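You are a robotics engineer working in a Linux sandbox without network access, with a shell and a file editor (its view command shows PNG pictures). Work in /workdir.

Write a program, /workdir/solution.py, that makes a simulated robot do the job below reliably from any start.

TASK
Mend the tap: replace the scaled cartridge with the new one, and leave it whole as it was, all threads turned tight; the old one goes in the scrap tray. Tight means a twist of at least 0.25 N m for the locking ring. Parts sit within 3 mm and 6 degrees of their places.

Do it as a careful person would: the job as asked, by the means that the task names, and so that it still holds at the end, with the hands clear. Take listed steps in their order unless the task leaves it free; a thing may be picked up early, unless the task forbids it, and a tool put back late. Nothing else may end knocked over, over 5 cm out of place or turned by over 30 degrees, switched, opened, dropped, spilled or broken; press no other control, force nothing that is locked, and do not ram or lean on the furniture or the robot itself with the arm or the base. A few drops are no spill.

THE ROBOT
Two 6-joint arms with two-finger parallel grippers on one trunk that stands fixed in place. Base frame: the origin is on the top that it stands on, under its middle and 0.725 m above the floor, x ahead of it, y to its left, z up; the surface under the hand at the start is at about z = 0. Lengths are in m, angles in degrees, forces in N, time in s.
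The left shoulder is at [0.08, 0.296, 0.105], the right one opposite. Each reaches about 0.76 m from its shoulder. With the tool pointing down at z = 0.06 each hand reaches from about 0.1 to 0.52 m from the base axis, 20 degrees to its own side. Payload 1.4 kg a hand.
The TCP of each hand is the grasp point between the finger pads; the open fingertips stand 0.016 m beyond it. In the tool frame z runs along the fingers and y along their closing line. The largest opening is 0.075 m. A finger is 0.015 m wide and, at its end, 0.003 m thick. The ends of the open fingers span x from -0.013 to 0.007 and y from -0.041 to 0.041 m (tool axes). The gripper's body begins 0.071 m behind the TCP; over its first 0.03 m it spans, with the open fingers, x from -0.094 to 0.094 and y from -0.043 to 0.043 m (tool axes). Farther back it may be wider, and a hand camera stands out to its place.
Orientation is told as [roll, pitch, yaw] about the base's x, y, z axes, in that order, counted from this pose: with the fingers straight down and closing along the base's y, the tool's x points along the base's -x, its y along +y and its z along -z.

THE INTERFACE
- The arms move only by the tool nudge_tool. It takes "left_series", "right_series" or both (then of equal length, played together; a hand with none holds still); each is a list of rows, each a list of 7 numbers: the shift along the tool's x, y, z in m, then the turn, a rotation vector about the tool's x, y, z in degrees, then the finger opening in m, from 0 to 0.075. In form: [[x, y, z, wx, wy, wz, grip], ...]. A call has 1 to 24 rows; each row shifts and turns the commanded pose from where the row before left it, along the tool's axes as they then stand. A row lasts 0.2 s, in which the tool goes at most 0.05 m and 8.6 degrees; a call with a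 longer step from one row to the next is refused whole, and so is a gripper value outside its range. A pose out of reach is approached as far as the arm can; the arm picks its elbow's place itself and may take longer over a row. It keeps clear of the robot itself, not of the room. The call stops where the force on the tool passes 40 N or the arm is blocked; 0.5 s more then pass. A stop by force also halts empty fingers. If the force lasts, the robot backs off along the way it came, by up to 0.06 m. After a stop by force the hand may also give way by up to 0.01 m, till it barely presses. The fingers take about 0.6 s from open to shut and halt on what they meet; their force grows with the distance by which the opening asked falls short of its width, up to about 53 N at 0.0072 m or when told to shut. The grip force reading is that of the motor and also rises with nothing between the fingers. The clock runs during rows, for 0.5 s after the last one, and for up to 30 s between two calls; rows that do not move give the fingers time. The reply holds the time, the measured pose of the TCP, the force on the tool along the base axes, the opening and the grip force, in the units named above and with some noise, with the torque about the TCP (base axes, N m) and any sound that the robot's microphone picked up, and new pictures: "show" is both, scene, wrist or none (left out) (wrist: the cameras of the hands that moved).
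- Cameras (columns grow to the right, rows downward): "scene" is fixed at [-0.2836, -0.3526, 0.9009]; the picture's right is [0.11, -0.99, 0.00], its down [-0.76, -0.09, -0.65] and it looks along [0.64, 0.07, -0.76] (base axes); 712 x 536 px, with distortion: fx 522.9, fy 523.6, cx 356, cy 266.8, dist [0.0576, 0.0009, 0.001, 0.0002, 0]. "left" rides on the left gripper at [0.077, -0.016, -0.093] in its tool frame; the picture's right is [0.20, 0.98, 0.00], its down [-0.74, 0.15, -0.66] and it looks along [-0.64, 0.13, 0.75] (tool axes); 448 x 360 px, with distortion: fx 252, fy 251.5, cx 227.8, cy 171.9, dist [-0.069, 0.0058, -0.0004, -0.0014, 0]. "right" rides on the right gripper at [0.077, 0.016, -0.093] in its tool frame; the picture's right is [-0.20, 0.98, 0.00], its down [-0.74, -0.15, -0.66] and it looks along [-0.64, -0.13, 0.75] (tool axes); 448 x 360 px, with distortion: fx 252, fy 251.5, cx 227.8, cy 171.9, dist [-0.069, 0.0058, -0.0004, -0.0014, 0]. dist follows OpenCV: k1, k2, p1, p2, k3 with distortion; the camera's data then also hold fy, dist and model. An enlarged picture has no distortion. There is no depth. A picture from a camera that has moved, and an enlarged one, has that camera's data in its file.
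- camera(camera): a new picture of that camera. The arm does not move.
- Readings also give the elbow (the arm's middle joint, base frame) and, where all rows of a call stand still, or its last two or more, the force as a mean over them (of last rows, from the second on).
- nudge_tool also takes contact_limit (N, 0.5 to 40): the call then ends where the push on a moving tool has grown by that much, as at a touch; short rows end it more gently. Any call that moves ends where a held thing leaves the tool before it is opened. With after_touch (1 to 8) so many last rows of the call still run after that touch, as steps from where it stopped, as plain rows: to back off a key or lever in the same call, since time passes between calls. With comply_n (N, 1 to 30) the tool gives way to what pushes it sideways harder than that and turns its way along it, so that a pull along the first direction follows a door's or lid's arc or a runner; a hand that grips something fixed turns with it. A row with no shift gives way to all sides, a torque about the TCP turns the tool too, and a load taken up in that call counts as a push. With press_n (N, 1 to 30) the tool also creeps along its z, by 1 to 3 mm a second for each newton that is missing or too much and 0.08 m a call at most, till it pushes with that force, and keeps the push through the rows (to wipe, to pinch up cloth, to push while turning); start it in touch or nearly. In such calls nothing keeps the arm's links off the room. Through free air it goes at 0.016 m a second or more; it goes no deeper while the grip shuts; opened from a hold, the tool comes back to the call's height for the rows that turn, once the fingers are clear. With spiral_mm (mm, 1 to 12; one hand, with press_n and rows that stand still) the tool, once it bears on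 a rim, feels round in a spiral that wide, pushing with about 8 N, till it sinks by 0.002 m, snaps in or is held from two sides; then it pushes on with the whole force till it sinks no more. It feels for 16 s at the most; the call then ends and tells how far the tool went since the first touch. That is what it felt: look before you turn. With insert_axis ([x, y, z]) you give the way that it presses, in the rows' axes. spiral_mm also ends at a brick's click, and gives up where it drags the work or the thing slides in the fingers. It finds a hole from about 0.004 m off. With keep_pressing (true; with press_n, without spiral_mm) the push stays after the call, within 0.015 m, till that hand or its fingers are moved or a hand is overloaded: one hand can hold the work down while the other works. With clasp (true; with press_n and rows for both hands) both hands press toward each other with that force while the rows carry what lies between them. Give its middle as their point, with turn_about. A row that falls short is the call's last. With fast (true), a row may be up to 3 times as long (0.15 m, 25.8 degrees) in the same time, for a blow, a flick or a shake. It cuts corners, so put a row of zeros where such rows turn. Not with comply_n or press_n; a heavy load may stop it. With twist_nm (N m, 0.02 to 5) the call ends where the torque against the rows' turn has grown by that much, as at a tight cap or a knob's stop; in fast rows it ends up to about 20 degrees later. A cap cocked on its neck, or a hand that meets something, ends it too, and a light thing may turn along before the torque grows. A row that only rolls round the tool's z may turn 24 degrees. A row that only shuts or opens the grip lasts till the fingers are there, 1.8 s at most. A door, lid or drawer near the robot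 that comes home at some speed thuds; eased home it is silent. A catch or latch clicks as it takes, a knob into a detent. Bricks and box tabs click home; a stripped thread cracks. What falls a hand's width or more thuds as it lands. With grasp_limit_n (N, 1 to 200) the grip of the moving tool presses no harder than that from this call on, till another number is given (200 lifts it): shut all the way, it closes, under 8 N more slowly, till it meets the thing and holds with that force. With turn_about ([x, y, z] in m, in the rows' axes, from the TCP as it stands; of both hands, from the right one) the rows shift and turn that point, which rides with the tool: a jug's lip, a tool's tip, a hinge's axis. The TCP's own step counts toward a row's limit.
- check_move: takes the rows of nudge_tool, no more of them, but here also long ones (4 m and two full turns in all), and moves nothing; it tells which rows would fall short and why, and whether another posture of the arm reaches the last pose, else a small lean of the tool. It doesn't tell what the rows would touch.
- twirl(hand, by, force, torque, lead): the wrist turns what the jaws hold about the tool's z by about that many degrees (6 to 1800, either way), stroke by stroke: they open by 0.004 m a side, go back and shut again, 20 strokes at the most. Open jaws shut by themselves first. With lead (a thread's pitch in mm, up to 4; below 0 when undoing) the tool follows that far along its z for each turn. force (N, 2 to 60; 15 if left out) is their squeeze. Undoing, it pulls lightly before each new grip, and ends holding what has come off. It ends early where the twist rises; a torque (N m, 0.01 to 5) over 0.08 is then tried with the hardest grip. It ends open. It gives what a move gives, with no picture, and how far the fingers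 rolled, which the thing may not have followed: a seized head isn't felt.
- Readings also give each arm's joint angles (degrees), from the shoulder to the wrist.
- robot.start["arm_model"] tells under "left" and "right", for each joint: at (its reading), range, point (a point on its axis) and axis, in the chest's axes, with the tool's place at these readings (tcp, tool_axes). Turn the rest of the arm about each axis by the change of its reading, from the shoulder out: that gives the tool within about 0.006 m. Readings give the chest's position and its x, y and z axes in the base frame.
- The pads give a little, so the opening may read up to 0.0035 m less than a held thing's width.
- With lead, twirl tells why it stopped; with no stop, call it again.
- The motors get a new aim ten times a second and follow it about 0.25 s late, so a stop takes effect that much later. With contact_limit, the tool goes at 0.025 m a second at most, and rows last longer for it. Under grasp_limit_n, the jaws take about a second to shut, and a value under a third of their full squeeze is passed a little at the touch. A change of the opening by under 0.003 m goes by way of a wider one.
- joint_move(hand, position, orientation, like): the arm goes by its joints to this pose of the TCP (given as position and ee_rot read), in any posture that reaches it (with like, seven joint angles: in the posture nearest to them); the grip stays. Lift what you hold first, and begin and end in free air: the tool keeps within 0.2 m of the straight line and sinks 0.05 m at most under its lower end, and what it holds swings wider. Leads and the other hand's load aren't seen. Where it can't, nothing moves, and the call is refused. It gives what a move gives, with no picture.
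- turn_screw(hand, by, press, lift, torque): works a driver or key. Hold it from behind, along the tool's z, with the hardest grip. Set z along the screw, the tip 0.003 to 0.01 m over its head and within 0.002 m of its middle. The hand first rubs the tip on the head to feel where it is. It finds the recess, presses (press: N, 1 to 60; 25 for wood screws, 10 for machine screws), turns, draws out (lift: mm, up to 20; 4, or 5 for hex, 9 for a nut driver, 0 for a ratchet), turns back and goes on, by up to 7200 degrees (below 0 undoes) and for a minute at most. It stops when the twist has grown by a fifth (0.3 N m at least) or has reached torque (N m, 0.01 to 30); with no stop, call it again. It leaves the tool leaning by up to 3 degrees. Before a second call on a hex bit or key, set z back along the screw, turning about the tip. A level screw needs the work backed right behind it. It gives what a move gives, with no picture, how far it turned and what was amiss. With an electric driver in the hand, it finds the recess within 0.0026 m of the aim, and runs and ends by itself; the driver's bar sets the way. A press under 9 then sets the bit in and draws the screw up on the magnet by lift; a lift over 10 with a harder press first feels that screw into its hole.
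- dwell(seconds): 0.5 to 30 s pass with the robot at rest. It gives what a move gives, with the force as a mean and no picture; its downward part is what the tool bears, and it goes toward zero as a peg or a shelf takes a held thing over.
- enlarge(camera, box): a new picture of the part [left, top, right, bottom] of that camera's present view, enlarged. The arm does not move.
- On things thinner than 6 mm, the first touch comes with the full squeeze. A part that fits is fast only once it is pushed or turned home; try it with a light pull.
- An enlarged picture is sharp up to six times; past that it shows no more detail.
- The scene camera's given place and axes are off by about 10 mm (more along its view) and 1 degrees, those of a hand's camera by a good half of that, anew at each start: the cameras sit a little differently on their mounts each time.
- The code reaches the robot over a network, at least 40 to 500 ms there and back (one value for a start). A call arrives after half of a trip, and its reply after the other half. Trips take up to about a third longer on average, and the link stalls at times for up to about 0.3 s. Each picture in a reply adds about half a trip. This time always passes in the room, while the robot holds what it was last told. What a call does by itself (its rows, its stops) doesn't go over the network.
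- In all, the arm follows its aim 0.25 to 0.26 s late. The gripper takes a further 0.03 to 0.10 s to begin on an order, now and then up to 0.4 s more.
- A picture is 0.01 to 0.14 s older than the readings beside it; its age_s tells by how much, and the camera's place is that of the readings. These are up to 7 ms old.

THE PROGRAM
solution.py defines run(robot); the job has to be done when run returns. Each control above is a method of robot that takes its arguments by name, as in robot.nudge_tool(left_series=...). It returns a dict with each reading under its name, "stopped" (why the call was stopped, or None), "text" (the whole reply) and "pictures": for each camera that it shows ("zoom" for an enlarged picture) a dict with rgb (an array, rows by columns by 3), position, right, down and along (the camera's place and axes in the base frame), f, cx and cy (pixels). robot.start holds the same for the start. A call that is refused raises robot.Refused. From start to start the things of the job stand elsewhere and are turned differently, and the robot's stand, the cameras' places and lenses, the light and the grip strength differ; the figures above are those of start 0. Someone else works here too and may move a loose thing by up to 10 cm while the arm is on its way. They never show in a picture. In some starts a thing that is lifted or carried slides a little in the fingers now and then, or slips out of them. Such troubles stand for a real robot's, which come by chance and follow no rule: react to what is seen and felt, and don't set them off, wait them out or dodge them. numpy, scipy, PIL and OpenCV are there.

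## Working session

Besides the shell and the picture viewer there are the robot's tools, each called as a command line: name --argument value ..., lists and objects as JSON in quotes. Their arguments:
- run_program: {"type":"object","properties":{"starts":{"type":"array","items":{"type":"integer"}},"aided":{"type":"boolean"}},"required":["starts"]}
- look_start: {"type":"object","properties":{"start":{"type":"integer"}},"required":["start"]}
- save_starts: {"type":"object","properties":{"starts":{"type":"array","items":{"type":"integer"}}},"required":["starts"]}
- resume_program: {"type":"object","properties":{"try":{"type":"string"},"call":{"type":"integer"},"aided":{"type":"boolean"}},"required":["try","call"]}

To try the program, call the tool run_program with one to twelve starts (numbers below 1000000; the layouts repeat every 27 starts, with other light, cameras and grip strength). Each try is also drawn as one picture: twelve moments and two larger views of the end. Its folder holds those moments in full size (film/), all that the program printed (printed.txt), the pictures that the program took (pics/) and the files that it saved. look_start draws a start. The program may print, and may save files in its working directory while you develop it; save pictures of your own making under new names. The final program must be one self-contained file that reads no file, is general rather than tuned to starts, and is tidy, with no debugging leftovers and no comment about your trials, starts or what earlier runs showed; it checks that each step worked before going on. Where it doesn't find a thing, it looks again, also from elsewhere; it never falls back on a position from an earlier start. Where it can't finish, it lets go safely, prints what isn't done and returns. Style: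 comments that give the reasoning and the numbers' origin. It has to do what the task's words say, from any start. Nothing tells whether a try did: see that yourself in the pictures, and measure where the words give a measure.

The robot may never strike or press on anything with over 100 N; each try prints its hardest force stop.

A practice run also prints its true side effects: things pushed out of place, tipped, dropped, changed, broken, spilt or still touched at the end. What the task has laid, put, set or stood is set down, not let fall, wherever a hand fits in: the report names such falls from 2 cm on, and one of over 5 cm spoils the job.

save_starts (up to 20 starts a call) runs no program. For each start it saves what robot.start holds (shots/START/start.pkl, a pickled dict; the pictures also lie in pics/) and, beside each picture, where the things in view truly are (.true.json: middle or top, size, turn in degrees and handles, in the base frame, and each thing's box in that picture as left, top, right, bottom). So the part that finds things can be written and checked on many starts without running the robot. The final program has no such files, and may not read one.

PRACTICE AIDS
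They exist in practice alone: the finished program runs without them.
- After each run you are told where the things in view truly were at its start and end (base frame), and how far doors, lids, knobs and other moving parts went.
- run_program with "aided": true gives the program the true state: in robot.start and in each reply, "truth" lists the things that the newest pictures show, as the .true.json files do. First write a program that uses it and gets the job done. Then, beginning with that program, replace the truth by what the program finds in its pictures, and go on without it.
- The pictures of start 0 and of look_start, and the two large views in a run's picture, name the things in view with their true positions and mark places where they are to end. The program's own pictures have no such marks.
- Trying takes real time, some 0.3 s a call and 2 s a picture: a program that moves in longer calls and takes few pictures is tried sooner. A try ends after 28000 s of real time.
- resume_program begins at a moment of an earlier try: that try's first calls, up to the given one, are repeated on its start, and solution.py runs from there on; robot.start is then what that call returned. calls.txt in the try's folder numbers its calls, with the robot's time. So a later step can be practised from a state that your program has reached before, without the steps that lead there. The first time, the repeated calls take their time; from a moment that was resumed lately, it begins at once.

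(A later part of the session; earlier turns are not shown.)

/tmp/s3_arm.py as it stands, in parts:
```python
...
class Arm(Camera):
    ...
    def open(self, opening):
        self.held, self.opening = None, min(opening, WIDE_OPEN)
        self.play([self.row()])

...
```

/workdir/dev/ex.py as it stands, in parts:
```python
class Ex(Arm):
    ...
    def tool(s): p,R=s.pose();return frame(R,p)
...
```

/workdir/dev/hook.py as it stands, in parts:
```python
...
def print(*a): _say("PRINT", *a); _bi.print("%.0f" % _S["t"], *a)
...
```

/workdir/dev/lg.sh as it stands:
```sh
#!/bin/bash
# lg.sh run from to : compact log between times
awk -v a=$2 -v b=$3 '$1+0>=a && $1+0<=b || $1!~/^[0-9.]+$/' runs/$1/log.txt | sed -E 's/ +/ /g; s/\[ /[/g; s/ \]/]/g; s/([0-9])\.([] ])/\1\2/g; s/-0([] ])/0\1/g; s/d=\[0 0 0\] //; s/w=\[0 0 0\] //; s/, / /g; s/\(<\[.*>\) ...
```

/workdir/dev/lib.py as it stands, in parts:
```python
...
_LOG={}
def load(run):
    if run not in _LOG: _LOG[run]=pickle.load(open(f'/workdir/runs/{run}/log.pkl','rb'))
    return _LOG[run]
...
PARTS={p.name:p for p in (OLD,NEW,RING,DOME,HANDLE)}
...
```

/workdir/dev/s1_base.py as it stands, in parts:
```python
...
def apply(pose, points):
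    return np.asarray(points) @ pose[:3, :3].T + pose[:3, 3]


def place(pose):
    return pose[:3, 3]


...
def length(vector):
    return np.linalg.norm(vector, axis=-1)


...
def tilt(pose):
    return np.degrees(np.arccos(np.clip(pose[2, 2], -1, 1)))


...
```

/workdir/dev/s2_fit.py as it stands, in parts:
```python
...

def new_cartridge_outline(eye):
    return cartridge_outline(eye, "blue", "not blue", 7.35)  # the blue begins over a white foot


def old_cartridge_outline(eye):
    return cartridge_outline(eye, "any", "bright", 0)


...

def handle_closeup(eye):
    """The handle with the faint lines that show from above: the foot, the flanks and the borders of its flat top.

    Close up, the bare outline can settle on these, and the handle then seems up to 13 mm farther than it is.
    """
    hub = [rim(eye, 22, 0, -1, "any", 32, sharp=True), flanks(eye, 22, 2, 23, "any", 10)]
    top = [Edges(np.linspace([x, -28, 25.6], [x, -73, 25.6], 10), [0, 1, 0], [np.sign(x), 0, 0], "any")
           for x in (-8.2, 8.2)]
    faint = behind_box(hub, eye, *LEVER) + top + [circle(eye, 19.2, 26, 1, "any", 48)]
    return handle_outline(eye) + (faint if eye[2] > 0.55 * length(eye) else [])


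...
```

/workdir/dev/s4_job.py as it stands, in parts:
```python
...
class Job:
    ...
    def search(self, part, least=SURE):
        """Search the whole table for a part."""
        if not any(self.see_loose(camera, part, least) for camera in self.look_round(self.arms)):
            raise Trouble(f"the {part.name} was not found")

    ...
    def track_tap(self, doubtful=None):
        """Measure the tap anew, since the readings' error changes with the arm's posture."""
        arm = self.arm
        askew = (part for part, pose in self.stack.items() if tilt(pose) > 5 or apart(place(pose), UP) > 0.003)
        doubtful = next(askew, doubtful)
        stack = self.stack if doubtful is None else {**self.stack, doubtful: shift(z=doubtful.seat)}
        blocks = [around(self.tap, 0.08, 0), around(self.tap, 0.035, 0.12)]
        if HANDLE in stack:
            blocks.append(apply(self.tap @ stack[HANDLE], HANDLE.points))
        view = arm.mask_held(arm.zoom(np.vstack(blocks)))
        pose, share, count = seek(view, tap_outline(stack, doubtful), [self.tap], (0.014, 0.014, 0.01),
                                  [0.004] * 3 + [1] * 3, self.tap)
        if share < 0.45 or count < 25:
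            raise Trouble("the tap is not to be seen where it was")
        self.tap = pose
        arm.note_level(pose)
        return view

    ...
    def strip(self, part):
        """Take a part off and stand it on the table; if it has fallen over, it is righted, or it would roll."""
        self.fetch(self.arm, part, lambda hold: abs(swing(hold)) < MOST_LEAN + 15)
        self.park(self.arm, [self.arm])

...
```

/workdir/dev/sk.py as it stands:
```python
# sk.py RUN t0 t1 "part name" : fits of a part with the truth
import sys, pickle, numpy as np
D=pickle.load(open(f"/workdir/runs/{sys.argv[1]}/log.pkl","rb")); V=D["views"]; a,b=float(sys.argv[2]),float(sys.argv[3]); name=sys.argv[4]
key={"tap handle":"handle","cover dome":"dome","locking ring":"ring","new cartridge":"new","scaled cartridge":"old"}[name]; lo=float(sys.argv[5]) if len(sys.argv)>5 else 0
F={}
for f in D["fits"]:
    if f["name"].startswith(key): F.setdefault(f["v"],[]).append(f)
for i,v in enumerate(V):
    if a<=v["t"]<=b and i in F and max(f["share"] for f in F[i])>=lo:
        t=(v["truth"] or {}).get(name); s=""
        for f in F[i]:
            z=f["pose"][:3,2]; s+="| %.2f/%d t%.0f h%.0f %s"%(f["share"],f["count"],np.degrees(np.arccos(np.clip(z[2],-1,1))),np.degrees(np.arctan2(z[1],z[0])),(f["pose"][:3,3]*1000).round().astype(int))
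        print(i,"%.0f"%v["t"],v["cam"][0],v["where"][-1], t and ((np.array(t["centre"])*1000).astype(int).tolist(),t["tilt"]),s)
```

```bash
cd /workdir; f() { dev/lg.sh $1 $2 $3 190 | grep -v "CALIBRATE\|seek v\|fit v\|TRACK_\|settled\|^ File\|^ *[~^]\|SEE_LOOSE\|^ [a-z]" | cut -c1-185; }; echo 227; f 025_start227 455 490 | tail -22; echo 215;  f 025_start215 158 200 | tail -24; python3 dev/sk.py 025_start233 70 400 "cover dome" | awk '{k=$5 $6 $7 $8} k!=p{print; p=k}' | cut -c1-110
```

```text
227
 469.5 #330 r 2r d=[1.5 0.4 40] w=[-0.8 0.7 0.6] g=50 -> p=[117.6 -136.8 101.5] e=[1.3 -3.6 74.1] F=[-1.1 1.2 2.1] Tz=-0.01 o=50.4
 471.6 #332 r 1r d=[2.5 0 15.1] w=[-0.2 -0.1 0] g=50 -> p=[116.5 -139.3 85.4] e=[1.6 -3.4 74.0] F=[-0.2 1.6 1.2] Tz=-0.03 o=50.4
 472.6 #333 r 1r d=[-1.2 0 -0.8] w=[0.1 -0.3 -0.1] g=50 -> p=[116.7 -139.1 85.3] e=[1.6 -3.4 74.0] F=[-0.1 -0.9 -0.6] Tz=-0.03 o=50.4
 474.6 #335 r 1r d=[-0.2 -0.2 -1.5] w=[0.1 -0.1 -0.1] g=50 -> p=[116.5 -138.5 85.4] e=[1.8 -3.6 74.0] F=[-1.9 1.3 -0.2] Tz=-0.02 o=50.4
 475.6 #336 r 1r d=[0.3 -0.5 -1.5] w=[0.3 0.1 -0.1] g=50 -> p=[116.7 -138.8 86.5] e=[1.6 -3.6 74.1] F=[-0.4 -2.2 -1.8] Tz=-0.01 o=50.4
 478.3 #338 r 1r g=0 gl30 -> p=[116.7 -138 87.4] e=[1.6 -3.7 74.5] F=[-0.6 0.7 0.0] Tz=-0.01 o=33.4
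 478.3 LIFT_OFF 0.07
 480.1 #339 r 5r d=[-0.1 0.1 -27.2] g=0 -> p=[117.5 -139.8 112.3] e=[1.7 -3.3 74.3] F=[-1.6 0.0 -2.1] Tz=0.0 o=33.4
 480.1 FREE_SPOT (right) scaled cartridge ()
 480.1 = [295 -65 0]
 484.0 #341 r 11r d=[-155.4 -78.6 -20] w=[7.8 -8.5 28.6] g=0 -> p=[293.6 -66.5 167.7] e=[0.1 -12.6 45.1] F=[0.0 -0.6 -0.9] Tz=0.02 o=33.4
 486.8 #342 r 10r d=[61.7 0 30.5] w=[0.1 -66.4 0] g=0 -> p=[310.4 -49.2 139.6] e=[0.3 -78.3 44.5] F=[0.6 0.5 -1.6] Tz=-0.02 o=33.4 stops so far: 1 the hardest at 42 N STOP10
 486.8 PRINT Trouble: the right hand was stopped: STOP10
 486.8 RECOVER scaled cartridge 0
 488.2 #343 r 3r g=0 -> p=[310.4 -49.3 139.6] e=[0.3 -78.3 44.5] F=[0.9 1.1 0.3] Tz=0.0 o=33.4 stops so far: 1 the hardest at 42 N
 489.5 #344 r 3r g=0 -> p=[310.4 -49.3 139.6] e=[0.3 -78.3 44.5] F=[-0.4 1.0 -0.8] Tz=-0.01 o=33.4 stops so far: 1 the hardest at 42 N
 489.5 PARK right (right)
 489.5 FREE_SPOT (right) scaled cartridge ()
 489.5 = [295 -65 0]
 489.5 SET_DOWN right [295 -65 0] wood
RuntimeError: time cap

215
 177.0 = [220 -140 0]
 177.0 SET_DOWN right [220 -140 0] wood
 180.3 #140 r 4r d=[-6.4 2.6 -111.3] w=[-0.8 -10.1 -1.4] g=0 -> p=[218.6 -148.6 165] e=[-0.7 -9.9 45.5] F=[-0.3 -0.5 -1.2] Tz=0.0 o=32.1
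 180.3 = False
 183.3 #143 r 7r d=[7.7 -37.7 88.6] w=[-55.1 7.6 4.6] g=0 -> p=[220.8 -145.8 67.4] e=[54.0 -1.3 45.6] F=[-3.3 -0.8 -0.4] Tz=0.02 o=32.1
 183.3 = False
 185.0 #145 r 2r d=[1.3 -16.9 11.7] w=[-0.4 0.1 1.1] g=0 -> p=[226.2 -145.3 54.2] e=[53.7 -2.1 45.2] F=[0.5 0.4 2.8] Tz=0.01 o=32.1 the right forearm leant on something up to 5 N
 185.9 #146 r 1r d=[5.3 -4 6.7] w=[-0.7 0.9 1.5] g=0 -> p=[226.6 -144.3 52.3] e=[53.5 -2.1 45.2] F=[-0.7 -0.3 4.5] Tz=-0.01 o=32.1 the right forearm leant on something up to 12 N
 185.9 PRESS [0 0 -1000] 0.0523 5
 187.4 #147 r 4r d=[0.5 -12 8.9] g=0 cl5 -> p=[230.6 -143.7 45.4] e=[52.7 -3.6 45.0] F=[-0.5 0.4 7.8] Tz=0.01 o=32.1 the right forearm leant on something up to 17 N
 188.9 #148 r 4r d=[4 -10.4 10.8] w=[-0.8 1.1 1.1] g=0 cl5 -> p=[232.6 -143.4 38.5] e=[52.5 -3.9 44.9] F=[-1.0 -0.3 10.8] Tz=0.03 o=32.1 the right forearm leant on something up to 24 N
 190.6 #149 r 5r d=[5.7 -9.6 11.7] w=[-1 1.3 1.3] g=0 cl5 -> p=[235.3 -139.8 36.5] e=[53.6 -3.9 44.0] F=[-0.8 -0.1 -3.5] Tz=0.01 o=31.9 the right wrist leant on something up to 35 N har
 193.3 #150 r 5r d=[10.2 -9.9 10.9] w=[0 2 0.7] g=0 cl5 -> p=[235.3 -140 35.8] e=[53.5 -3.9 44.0] F=[-1.9 -0.8 0.5] Tz=-0.02 o=31.9 the right forearm leant on something up to 26 N harde
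 193.3 LET_GO right
 194.6 #151 r 1r g=47 -> p=[234.4 -140.4 37.4] e=[53.8 -3.0 44.0] F=[-2.2 -0.7 0.3] Tz=-0.01 o=46.9 the right forearm leant on something up to 21 N hardest press of base trunk or arm so
 195.5 #152 r 4r d=[0.5 0.2 -48.3] g=47 -> p=[234.3 -140.9 38] e=[53.9 -2.8 44.1] F=[3.1 -0.2 -0.1] Tz=0.05 o=46.9 the right wrist leant on something up to 24 N hardest press of base tr
 195.5 PRINT Trouble: the right hand was stopped: STOP1
 195.5 RECOVER cover dome -50
 196.6 #153 r 1r g=71 -> p=[233.8 -139.8 40.8] e=[54.5 -2.3 43.4] F=[0.7 -0.4 4.1] Tz=0.06 o=70.9 the right wrist leant on something up to 22 N hardest press of base trunk or arm so far
 198.3 #154 r 5r d=[-2.4 48.8 -34.8] g=71 -> p=[233.4 -140.3 96.5] e=[54.1 -2.7 43.9] F=[0.0 0.3 -0.9] Tz=0.01 o=70.8 the right forearm leant on something up to 5 N hardest press of bas
 198.3 STRIP cover dome
 198.3 FETCH right cover dome .
 198.3 LOCATE right cover dome
 198.3 HOVER right [235.2 -133.1 0] 0
24 86 r see_loose ([321, -333, 18], 180) | 0.56/64 t3 h-65 [ 322 -327    6]| 0.78/129 t179 h58 [ 322 -328   37
25 92 r track_loose ([261, -334, 18], 180) | 0.30/35 t179 h41 [ 306 -355   38]
37 128 r track_held ([261, -332, 42], 180) | 0.71/79 t177 h146 [ 261 -329   59]| 0.75/83 t177 h148 [ 261 -329 
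39 134 r track_held ([330, -328, 155], 138) | 0.78/86 t138 h-86 [ 331 -317  168]| 0.78/86 t138 h-86 [ 331 -317
40 136 r track_held ([335, -333, 65], 103) | 0.86/94 t103 h-98 [ 335 -316   67]| 0.86/96 t103 h-98 [ 335 -316 
42 149 r see_loose ([336, -329, 29], 90) | 0.23/27 t4 h-100 [ 357 -332   -8]| 0.79/57 t91 h-98 [ 340 -305   28
50 170 r track_held ([333, -325, 50], 87) | 0.26/15 t90 h81 [ 335 -345   48]| 0.33/20 t90 h81 [ 336 -345   40]
52 176 r track_held ([328, -332, 174], 142) | 0.30/16 t35 h-11 [ 320 -334  158]| 0.53/20 t35 h-10 [ 323 -337  
53 178 r track_held ([330, -330, 63], 143) | 0.36/16 t35 h-13 [ 320 -333   47]| 0.42/25 t35 h-16 [ 324 -334   
55 192 r see_loose ([300, -320, 18], 180) | 0.63/73 t2 h-78 [ 300 -314    7]| 0.80/134 t179 h62 [ 300 -315   3
61 209 r track_held ([298, -319, 41], 180) | 0.85/94 t179 h154 [ 297 -317   59]| 0.82/90 t179 h152 [ 296 -317 
63 215 r track_held ([325, -353, 157], 139) | 0.47/52 t138 h-91 [ 326 -340  172]| 0.81/91 t140 h-90 [ 325 -342
64 218 r track_held ([330, -363, 60], 103) | 0.82/92 t104 h-102 [ 333 -345   66]| 0.85/96 t104 h-102 [ 333 -34
66 229 r see_loose ([330, -357, 29], 90) | 0.24/28 t2 h-86 [ 356 -365  -15]| 0.72/55 t88 h79 [ 331 -367   25]
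74 252 r track_held ([327, -357, 45], 102) | 0.10/5 t91 h-103 [ 332 -342   58]| 0.73/93 t100 h-101 [ 332 -343 
76 255 r track_held ([329, -341, 155], 61) | 0.80/103 t61 h-102 [ 333 -323  150]| 0.77/98 t61 h-102 [ 333 -323
77 257 r track_held ([329, -332, 58], 94) | 0.79/100 t93 h-96 [ 331 -316   64]| 0.86/110 t95 h-96 [ 331 -315  
```

```bash
cd /workdir; cat > dev/tl.py <<'E'
import sys,re; sys.path.insert(0,'/workdir/dev')
from lib import *
# timeline: prints + resting truth of a part at each see_loose
run=sys.argv[1];ev=[]
for l in open(f'/workdir/runs/{run}/log.txt'):
    if 'PRINT' in l: ev.append((float(l.split()[0]),l.split('PRINT')[1].strip()[:60]))
    if 'PICK_UP' in l:
        m=re.search(r'PICK_UP (\w+) (.*) <\[(.*)\]\[(.*)\]',l);ev.append((float(l.split()[0]),'pick %s %s [%s]'%(m[1][0],m[2].split()[0],' '.join('%.0f'%float(x) for x in m[4].split()))))
last={}
for e in load(run)['views']:
    for n,t in (e.get('truth') or {}).items():
        if n in ('leaflet','scrap tray') or 'tilt' not in t or e['held'] and e['held'] in n: continue
        k=(np.array(t['centre'])*1000,t['tilt'])
        if n in last and (np.abs(k[0]-last[n][0]).max()>6 or abs(k[1]-last[n][1])>10) : ev.append((e['t'],'   %s at %s t%d'%(n.split()[0 if 'cart' in n else 1],k[0].round().astype(int).tolist(),k[1])));last[n]=k
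        last.setdefault(n,k)
a,b=map(float,sys.argv[2:4])
print('; '.join('%.0f %s'%(t,s.strip()) for t,s in sorted(ev,key=lambda e:e[0]) if a<=t<=b))
E
for s in 213 215 216 227 233 234; do echo "== $s"; python3 dev/tl.py 025_start$s 60 1400; done
```

```text
== 213
74 TEST tilted drop cover dome 0 67 0.094; 78 Trouble: test drop cover dome.; 88 dome at [374, -311, 29] t90; 92 TEST cramped cover dome; 92 pick r cover [-90 -90 0]; 133 pick r cover [180 0 180]; 133 dome at [307, -315, 18] t0; 159 pick r locking [180 0 -60]; 165 dome at [328, -308, 18] t0; 277 TEST tilted drop locking ring 0 69 0.086; 281 Trouble: test drop locking ring.; 289 ring at [385, -140, 13] t180; 293 pick r locking [40 0 90]; 330 pick r locking [36 19 66]; 330 ring at [429, -164, 13] t180; 368 ring at [413, -131, 25] t90; 372 TEST cramped locking ring; 372 pick r locking [90 -75 -0]; 379 Trouble: the locking ring is not where it was.; 388 pick r locking [180 -50 180]; 424 pick r scaled [180 0 -45]; 430 ring at [405, -133, 13] t0; 445 TEST overtap drop scaled cartridge [-33.5  -9.6   0. ]; 447 Trouble: the scaled cartridge slipped.; 457 scaled at [278, 125, 18] t90; 657 pick r scaled [-180 -70 -0]; 670 Trouble: something keeps the hand from the scaled cartridge.; 697 pick r scaled [-180 -80 -0]; 746 scaled at [178, -445, 21] t90; 751 pick l new [180 0 165]; 774 TEST tilted drop new cartridge 45 70 0.08; 777 Trouble: test drop new cartridge.; 792 new at [292, 81, 18] t90; 806 TEST cramped new cartridge; 806 pick r new [180 -50 -0]; 852 pick r new [-180 0 -180]; 852 new at [432, -230, 33] t0; 874 TEST overtap drop new cartridge [6.8 1.6 0. ]; 876 Trouble: the new cartridge slipped.; 886 new at [223, -211, 17] t90; 886 handle at [282, -214, 13] t0; 921 pick r new [180 -60 -0]; 966 pick r new [180 -50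 -0]; 966 new at [266, -160, 24] t77; 982 Trouble: the new cartridge is not where it was.; 1051 pick r new [180 -60 -0]; 1067 Trouble: the new cartridge is not where it was.; 1109 pick r new [180 -50 -0]; 1126 Trouble: the new cartridge is not where it was.; 1148 pick r new [180 -60 180]; 1159 Trouble: the new cartridge is not where it was.; 1293 pick r new [-180 -60 -180]
== 215
72 TEST tilted drop cover dome 0 57 0.099; 76 Trouble: test drop cover dome.; 86 dome at [235, -115, 18] t180; 90 pick r cover [31 27 52]; 98 Trouble: the cover dome is not where it was.; 98 dome at [264, -170, 18] t180; 117 pick r cover [12 38 19]; 154 dome at [221, -151, 28] t90; 160 TEST cramped cover dome; 160 pick r cover [-90 -90 0]; 196 Trouble: the right hand was stopped: stopped in row 1 (right; 201 pick r cover [39 10 78]; 201 dome at [186, -106, 18] t180; 239 dome at [228, -147, 29] t90; 243 pick r cover [180 -70 180]; 254 Trouble: something keeps the hand from the cover dome.; 267 pick r cover [180 -50 -0]; 302 pick r locking [-180 0 -105]; 309 dome at [246, -109, 18] t0; 411 TEST tilted drop locking ring 45 79 0.091; 415 Trouble: test drop locking ring.; 425 ring at [311, -557, 25] t90; 436 TEST cramped locking ring; 436 pick r locking [90 -75 -0]; 482 pick r locking [180 0 150]; 482 ring at [305, -486, 13] t0; 509 pick r scaled [171 -5 -120]; 517 ring at [316, -495, 13] t0; 534 TEST overtap drop scaled cartridge [ 18.8 -34.    0. ]; 535 Trouble: the scaled cartridge slipped.; 544 scaled at [358, -442, 18] t90; 641 pick r scaled [0 -90 0]; 698 scaled at [507, -522, 22] t90; 706 pick r new [-180 0 -120]; 729 TEST overtap drop new cartridge [-7.3 37.4  0. ]; 731 Trouble: the new cartridge slipped.; 740 new at [422, -122, 18] t90; 756 pick r new [-180 -80 -180]; 800 pick r new [180 -50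 180]; 800 new at [443, -335, 18] t90; 816 Trouble: something keeps the hand from the new cartridge.; 825 pick r new [180 -50 -0]; 855 Trouble: the new cartridge slipped.; 864 new at [452, -333, 18] t90; 881 pick r new [180 -60 -0]; 930 pick r new [180 -50 -0]; 930 new at [439, -362, 18] t90; 983 pick r new [-180 0 -180]; 983 new at [448, -346, 33] t0; 1006 TEST tilted drop new cartridge 45 55 0.097; 1009 Trouble: test drop new cartridge.; 1020 new at [501, -341, 33] t0; 1043 pick r new [-180 0 -180]; 1085 new at [371, -194, 75] t0; 1090 The tap is mended.
== 216
68 TEST tilted drop cover dome 0 58 0.076; 72 Trouble: test drop cover dome.; 82 dome at [387, -431, 18] t0; 92 pick r cover [180 0 150]; 119 pick r locking [180 0 -90]; 125 dome at [310, -394, 18] t0; 227 TEST tilted drop locking ring 0 60 0.104; 230 Trouble: test drop locking ring.; 238 ring at [491, -205, 13] t0; 247 pick r locking [-180 0 -165]; 275 pick r scaled [180 0 -90]; 281 ring at [437, -224, 13] t0; 301 TEST tilted drop scaled cartridge 45 57 0.091; 304 Trouble: test drop scaled cartridge.; 314 scaled at [493, -413, 18] t90; 349 TEST cramped scaled cartridge; 349 pick r scaled [180 -50 -0]; 400 pick r scaled [-180 0 -180]; 400 scaled at [438, -336, 33] t0; 425 TEST tilted drop scaled cartridge 0 64 0.092; 429 Trouble: test drop scaled cartridge.; 440 scaled at [444, -343, 18] t90; 453 TEST cramped scaled cartridge; 589 Trouble: the hands cannot get at the scaled cartridge.; 615 pick r scaled [180 -60 -0]; 666 scaled at [427, -537, 22] t90; 674 pick r new [-180 0 -105]; 680 Trouble: the new cartridge is not where it was.; 680 new at [193, -13, 33] t0; 692 pick r new [-180 0 -120]; 719 TEST tilted drop new cartridge 0 66 0.101; 723 Trouble: test drop new cartridge.; 736 new at [261, -522, 18] t90; 756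 TEST cramped new cartridge; 756 pick r new [-180 -50 -0]; 799 pick r new [180 0 120]; 799 new at [255, -493, 33] t0; 822 TEST overtap drop new cartridge [-28.4  -2.5   0. ]; 824 Trouble: the new cartridge slipped.; 834 new at [75, -142, 18] t90; 858 pick r new [180 -80 180]; 872 Trouble: something keeps the hand from the new cartridge.; 894 pick r new [0 -90 0]; 939 pick r new [180 -50 180]; 939 new at [229, -503, 17] t90; 982 pick r new [180 0 135]; 982 new at [255, -510, 33] t0; 1021 new at [301, -123, 75] t0; 1025 The tap is mended.
== 227
61 handle at [338, -197, 13] t0; 78 TEST tilted drop cover dome 45 68 0.079; 82 Trouble: test drop cover dome.; 94 dome at [305, -296, 28] t90; 100 TEST cramped cover dome; 100 pick r cover [90 -75 -0]; 139 pick r cover [180 0 180]; 139 dome at [330, -310, 18] t0; 170 pick r locking [180 0 120]; 176 dome at [329, -321, 18] t0; 287 TEST tilted drop locking ring 0 63 0.099; 290 Trouble: test drop locking ring.; 301 ring at [289, -448, 13] t180; 308 pick r locking [-23 34 -37]; 348 pick r locking [-31 27 -52]; 348 ring at [278, -473, 13] t180; 385 ring at [296, -445, 25] t90; 385 dome at [320, -316, 18] t0; 390 TEST cramped locking ring; 390 pick r locking [90 -90 0]; 431 pick r locking [180 0 135]; 431 ring at [243, -476, 13] t0; 460 pick r scaled [180 0 165]; 467 ring at [285, -443, 13] t0; 487 Trouble: the right hand was stopped: stopped in row 10 (righ; 512 pick l scaled [180 0 105]; 512 scaled at [297, -75, 33] t0; 538 TEST tilted drop scaled cartridge 0 78 0.098; 542 Trouble: test drop scaled cartridge.; 558 scaled at [241, 50, 18] t90; 576 TEST cramped scaled cartridge; 576 pick l scaled [180 -50 -0]; 619 pick l scaled [180 0 135]; 619 scaled at [218, 96, 33] t0; 645 Trouble: the scaled cartridge slipped.; 654 scaled at [235, 183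, 33] t0; 682 pick l scaled [-180 0 -180]; 721 scaled at [308, 232, 37] t0; 728 pick r new [-180 0 -150]; 755 TEST overtap drop new cartridge [9.8 6.1 0. ]; 756 Trouble: the new cartridge slipped.; 768 pick r new [180 0 165]; 768 new at [125, -150, 75] t0; 791 TEST overtap drop new cartridge [-14.2   6.6   0. ]; 792 Trouble: the new cartridge slipped.; 803 new at [110, -272, 18] t90; 936 Trouble: the hands cannot get at the new cartridge.; 1080 Trouble: the hands cannot get at the new cartridge.; 1221 Trouble: the hands cannot get at the new cartridge.
== 233
66 TEST tilted drop cover dome 0 77 0.088; 70 Trouble: test drop cover dome.; 81 dome at [321, -333, 18] t180; 86 pick r cover [-12 38 -19]; 92 Trouble: the cover dome is not where it was.; 92 dome at [261, -334, 18] t180; 113 pick r cover [-23 34 -37]; 149 dome at [336, -329, 29] t90; 153 TEST cramped cover dome; 153 pick r cover [-90 -90 0]; 192 pick r cover [-12 38 -19]; 192 dome at [300, -320, 18] t180; 229 dome at [330, -357, 29] t90; 233 pick r cover [180 -50 180]; 264 pick r locking [180 0 -60]; 273 dome at [330, -331, 29] t90; 376 TEST tilted drop locking ring 0 64 0.083; 380 Trouble: test drop locking ring.; 389 ring at [320, -459, 13] t180; 394 pick r locking [-23 34 -37]; 433 ring at [340, -473, 25] t90; 437 TEST cramped locking ring; 437 pick r locking [-90 -90 0]; 468 pick r locking [180 0 150]; 468 ring at [327, -483, 13] t0; 496 pick r scaled [180 0 -45]; 503 ring at [339, -468, 13] t0; 521 Trouble: the scaled cartridge slipped.; 527 pick r scaled [180 0 -45]; 527 scaled at [243, -116, 33] t0; 558 TEST tilted drop scaled cartridge 0 67 0.096; 562 Trouble: test drop scaled cartridge.; 574 scaled at [363, -298, 18] t90; 588 TEST cramped scaled cartridge; 700 Trouble: the hands cannot get at the scaled cartridge.;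 849 Trouble: the hands cannot get at the scaled cartridge.
== 234
72 pick r cover [180 0 -60]; 77 handle at [286, -205, 13] t0; 93 TEST tilted drop cover dome 45 58 0.107; 96 Trouble: test drop cover dome.; 106 dome at [322, -372, 18] t180; 110 pick r cover [-12 38 -19]; 144 dome at [328, -331, 29] t90; 147 TEST cramped cover dome; 147 pick r cover [-90 -90 0]; 184 pick r cover [-12 38 -19]; 184 dome at [306, -338, 18] t180; 216 dome at [272, -321, 29] t90; 223 pick r cover [180 -50 -0]; 256 pick r locking [180 0 -60]; 265 dome at [338, -329, 18] t0; 356 TEST tilted drop locking ring 0 75 0.084; 360 Trouble: test drop locking ring.; 368 ring at [375, -142, 13] t180; 372 pick r locking [31 -27 -52]; 415 ring at [435, -243, 25] t90; 419 TEST cramped locking ring; 419 pick r locking [-90 -90 0]; 457 pick r locking [180 0 150]; 457 ring at [205, -320, 13] t0; 483 pick r scaled [180 0 -45]; 489 ring at [389, -138, 13] t0; 503 TEST overtap drop scaled cartridge [-17.6 -17.6   0. ]; 505 Trouble: the scaled cartridge slipped.; 514 scaled at [231, 102, 18] t90; 544 pick r scaled [180 -50 -0]; 589 scaled at [222, -505, 37] t0; 592 pick l new [180 0 180]; 614 TEST tilted drop new cartridge 45 73 0.076; 618 Trouble: test drop new cartridge.; 632 new at [291, 62, 18] t90; 647 TEST cramped new cartridge; 647 pick r new [180 -50 -0]; 692 pick r new [-180 0 -165]; 692 new at [429, -250, 33] t0; 732 new at [276, -50, 75] t0; 737 The tap is mended.
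```

```bash
cd /workdir; python3 dev/sk.py 025_start233 140 172 "cover dome" | cut -c1-170; python3 dev/sk.py 025_start234 140 160 "cover dome" | cut -c1-170;python3 dev/sk.py 025_start215 150 165 "cover dome" | cut -c1-170; python3 dev/sk.py 025_start213 960 1160 "new cartridge" | grep -v "0\.[012]./" | cut -c1-170; cat > dev/u54.py <<'E'
import sys,os; sys.path.insert(0,'/workdir/dev')
from lib import *
import lib
rows=[]
for d in sorted(glob.glob('/workdir/runs/02[1-5]*')):
    run=os.path.basename(d)
    if not os.path.exists(d+'/log.pkl'): continue
    L=load(run)
    for f in L['fits']:
        if f['where'][-1:]!=['track_loose']: continue
        e=L['views'][f['v']];nm={'handle':'handle','handle_closeup':'handle','dome':'cover dome','ring':'locking ring','new_cartridge':'new cartridge','old_cartridge':'scaled cartridge'}[f['name'].replace('_outline','')]
        part=PARTS[nm];tool=e['pose']@inverse(e['mount']);foot=apply(f['pose'],part.points)[:,2].min()
        rows.append(dict(run=run,v=f['v'],name=nm,foot=foot*1000,share=f['share'],count=f['count'],tilt=tilt(f['pose']),lean=180-tilt(tool),cam=e['cam'],tapz=e['tap'][2,3]*1000,z=tool[2,3]*1000,moved=length(place(f['pose'])-place(f['guess']))*1000))
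    lib._LOG.pop(run)
pickle.dump(rows,open('/tmp/tl.pkl','wb'))
for nm in PARTS:
  for lo,hi in ((0,45),(45,135),(135,181)):
    for l0,l1 in ((0,20),(20,60)):
        R=[r for r in rows if r['name']==nm and lo<=r['tilt']<hi and l0<=r['lean']<l1 and r['share']>.4]
        if R: print(nm,lo,l0,len(R),'foot',np.percentile([r['foot'] for r in R],[0,5,50,95,100]).round(),'-tap',np.percentile([r['foot']-r['tapz'] for r in R],[0,5,50,95,100]).round(),'share',np.percentile([r['share'] for r in R],[0,5,50]).round(2).tolist())
print([(r['run'][-3:],r['name'][:3],round(r['tilt']),round(r['share'],2),int(r['count'])) for r in rows if r['share']<=.4])
E
python3 dev/u54.py
```

```text
42 149 r see_loose ([336, -329, 29], 90) | 0.23/27 t4 h-100 [ 357 -332   -8]| 0.79/57 t91 h-98 [ 340 -305   28]
44 153 r see_loose ([336, -329, 29], 90) | 0.26/30 t2 h-43 [ 342 -333   -4]| 0.56/65 t88 h81 [ 334 -337   23]| 0.28/33 t26 h2 [ 332 -329   13]| 0.30/35 t26 h1 [ 332 -329 
45 159 r track_loose ([336, -329, 29], 90) | 0.69/80 t87 h82 [ 338 -344   20]
46 161 r track_loose ([336, -329, 29], 90) | 0.80/61 t89 h82 [ 335 -342   27]
47 162 r track_loose ([336, -329, 29], 90) | 0.66/44 t89 h82 [ 335 -343   27]
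48 164 r track_loose ([336, -329, 29], 90) | 0.65/65 t89 h82 [ 340 -345   16]
49 167 r track_loose ([336, -329, 29], 90) | 0.64/38 t89 h82 [ 335 -346   25]
50 170 r track_held ([333, -325, 50], 87) | 0.26/15 t90 h81 [ 335 -345   48]| 0.33/20 t90 h81 [ 336 -345   40]
48 144 r see_loose ([328, -331, 29], 90) | 0.25/29 t1 h-136 [ 353 -340  -22]| 0.79/57 t89 h-96 [ 333 -312   30]
50 147 r see_loose ([328, -331, 29], 90) | 0.22/25 t1 h169 [ 354 -340   -8]| 0.53/61 t89 h83 [ 341 -342   25]| 0.27/31 t19 h1 [ 336 -334   13]| 0.30/35 t17 h1 [ 345 -337 
51 154 r track_loose ([328, -331, 29], 90) | 0.51/59 t89 h83 [ 331 -351   18]
52 155 r track_loose ([328, -331, 29], 90) | 0.83/57 t89 h84 [ 328 -348   27]
53 156 r track_loose ([328, -331, 29], 90) | 0.53/39 t89 h85 [ 327 -345   30]
54 158 r track_loose ([328, -331, 29], 90) | 0.72/43 t88 h86 [ 328 -346   27]
44 154 r see_loose ([221, -151, 28], 90) | 0.24/27 t0 h37 [ 252 -143  -11]| 0.60/87 t87 h-47 [ 214 -142   33]| 0.25/29 t30 h31 [ 234 -157   10]| 0.25/29 t32 h30 [ 238 -15
46 160 r see_loose ([221, -151, 28], 90) | 0.30/26 t2 h110 [ 214 -155   -5]| 0.55/75 t90 h136 [ 235 -167   27]| 0.30/35 t24 h92 [ 231 -170   12]| 0.28/32 t25 h92 [ 230 -1
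245 982 r track_loose ([266, -160, 24], 77) | 0.30/32 t87 h-47 [ 233 -126   22]
254 990 s see_loose ([266, -160, 24], 77) | 0.31/33 t3 h-126 [ 240 -146   10]| 0.46/42 t88 h-47 [ 237 -142   27]
scaled cartridge 0 0 38 foot [-1.  0.  2.  6.  8.] -tap [-11.  -9.  -3.   5.   6.] share [0.5, 0.56, 0.76]
scaled cartridge 45 0 11 foot [-9. -5. 10. 12. 12.] -tap [-9. -5. -0.  1.  1.] share [0.42, 0.51, 0.78]
scaled cartridge 45 20 28 foot [-0.  1.  5. 13. 13.] -tap [-10.  -9.   2.   6.   6.] share [0.49, 0.62, 0.83]
new cartridge 0 0 179 foot [ 0.  1.  2.  8. 10.] -tap [-12. -10.   0.   8.  11.] share [0.59, 0.77, 0.95]
new cartridge 45 0 30 foot [-1. -1.  2.  5.  5.] -tap [-8. -7.  1.  3.  4.] share [0.41, 0.43, 0.69]
new cartridge 45 20 54 foot [-9. -8.  3. 19. 19.] -tap [-18. -18.   2.   7.   8.] share [0.65, 0.68, 0.9]
locking ring 0 0 125 foot [-4. -3. -1.  2.  3.] -tap [-12. -11.  -4.  -0.   1.] share [0.79, 0.82, 0.88]
locking ring 45 0 20 foot [-4. -3. -1.  1.  2.] -tap [-10.  -9.  -4.   0.   2.] share [0.68, 0.71, 0.82]
locking ring 45 20 15 foot [-7. -7.  3. 12. 12.] -tap [-18. -18.   0.   2.   2.] share [0.77, 0.82, 0.87]
locking ring 135 20 32 foot [-2. -2.  4. 11. 11.] -tap [-7. -5. -3.  0.  1.] share [0.53, 0.63, 0.71]
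cover dome 0 0 100 foot [-9. -1.  1.  3.  4.] -tap [-13. -10.  -2.   2.   3.] share [0.43, 0.71, 0.8]
cover dome 45 0 41 foot [-17. -11.   3.   6.   7.] -tap [-18. -14.  -3.   4.   5.] share [0.43, 0.47, 0.69]
cover dome 45 20 47 foot [-9. -8.  3.  6. 19.] -tap [-19. -18.  -3.   6.   9.] share [0.43, 0.52, 0.82]
cover dome 135 20 49 foot [-2. -0.  3. 14. 21.] -tap [-4. -2.  0.  6. 12.] share [0.62, 0.64, 0.77]
handle 0 0 118 foot [-8. -5.  0.  3.  6.] -tap [-18. -12.  -3.  -0.   1.] share [0.48, 0.53, 0.63]
handle 45 0 24 foot [-42. -40.  -6.   1.   1.] -tap [-47. -44. -11.  -2.  -2.] share [0.41, 0.41, 0.51]
handle 45 20 16 foot [-31. -28.  -5.   1.   1.] -tap [-36. -33.  -8.  -3.  -2.] share [0.44, 0.44, 0.51]
handle 135 0 5 foot [-3. -3. -0.  0.  0.] -tap [-13. -12. -10.  -9.  -9.] share [0.66, 0.67, 0.72]
handle 135 20 10 foot [-20. -19.  -5.   5.   5.] -tap [-29. -28. -13.  -1.  -1.] share [0.65, 0.66, 0.77]
[('203', 'han', 2, np.float64(0.24), 35), ('204', 'loc', 1, np.float64(0.17), 13), ('207', 'new', 2, np.float64(0.0), 0), ('233', 'loc', 2, np.float64(0.07), 8), ('234', 'han', 89, np.float64(0.34), 68), ('234', 'han', 89, np.float64(0.35), 48), ('234', 'han', 89, np.float64(0.39), 63), ('234', 'han', 88, np.float64(0.38), 60), ('213', 'loc', 87, np.float64(0.39), 56), ('213', 'new', 87, np.float64(0.3), 32), ('213', 'new', 93, np.float64(0.15), 15), ('213', 'new', 90, np.float64(0.27), 28), ('213', 'new', 92, np.float64(0.26), 24), ('215', 'cov', 179, np.float64(0.21), 30), ('216', 'new', 6, np.float64(0.01), 1), ('220', 'han', 91, np.float64(0.4), 50), ('220', 'han', 91, np.float64(0.4), 49), ('220', 'han', 91, np.float64(0.39), 43), ('233', 'cov', 179, np.float64(0.3), 35)]
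```

```bash
cd /workdir && ls dev | head -100 && wc -l dev/s*.py dev/hook.py && cat dev/build.sh && cat dev/test.json
```

```text
bare.pkl
build.sh
e1.py
e2.py
e3.py
e4.py
e5.py
e6.py
e7.py
e8.py
ed.py
end.py
ex.py
finger.pkl
fl.sh
hcases.pkl
hook.py
kin.py
layouts.py
leaf.py
lg.sh
lib.py
loose.pkl
loose0.pkl
loose1.pkl
loose_f.pkl
mont.py
mv.py
new_false0.pkl
new_false1.pkl
new_true0.pkl
new_true1.pkl
old
old15
old16
old17
old18
old20
old22
old24
ontap.pkl
pcases.pkl
s1_base.py
s2_fit.py
s3_arm.py
s4_job.py
sk.py
sl.sh
slips.py
snap.py
state9.pkl
t1.py
t2.py
t3.py
t4.py
t5.py
t6.py
t7.py
t8.py
test.json
test.off
tl.py
tr.py
u1.py
u10.py
u11.py
u12.py
u13.py
u14.py
u15.py
u16.py
u17.py
u18.py
u19.py
u2.py
u20.py
u21.py
u22.py
u23.py
u3.py
u38.py
u39.py
u4.py
u42.py
u43.py
u44.py
u45.py
u46.py
u47.py
u48.py
u49.py
u5.py
u50.py
u51.py
u52.py
u53.py
u54.py
u6.py
u7.py
u8.py
   239 dev/s1_base.py
   565 dev/s2_fit.py
   297 dev/s3_arm.py
   748 dev/s4_job.py
    13 dev/sk.py
    23 dev/slips.py
    12 dev/snap.py
   140 dev/hook.py
  2037 total
#!/bin/bash
cd /workdir; cat dev/s1_base.py dev/s2_fit.py dev/s3_arm.py dev/s4_job.py > solution.py
[ "$1" = final ] || cat dev/hook.py >> solution.py
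python3 -m py_compile solution.py && rm -rf __pycache__ && wc -l solution.py
{"drop":["cover dome","locking ring","scaled cartridge","scaled cartridge","new cartridge","new cartridge"],"p":0.85,"natural":0,"overtap":0.6,"cramped":1,"steps":5,"cap":1300}
```

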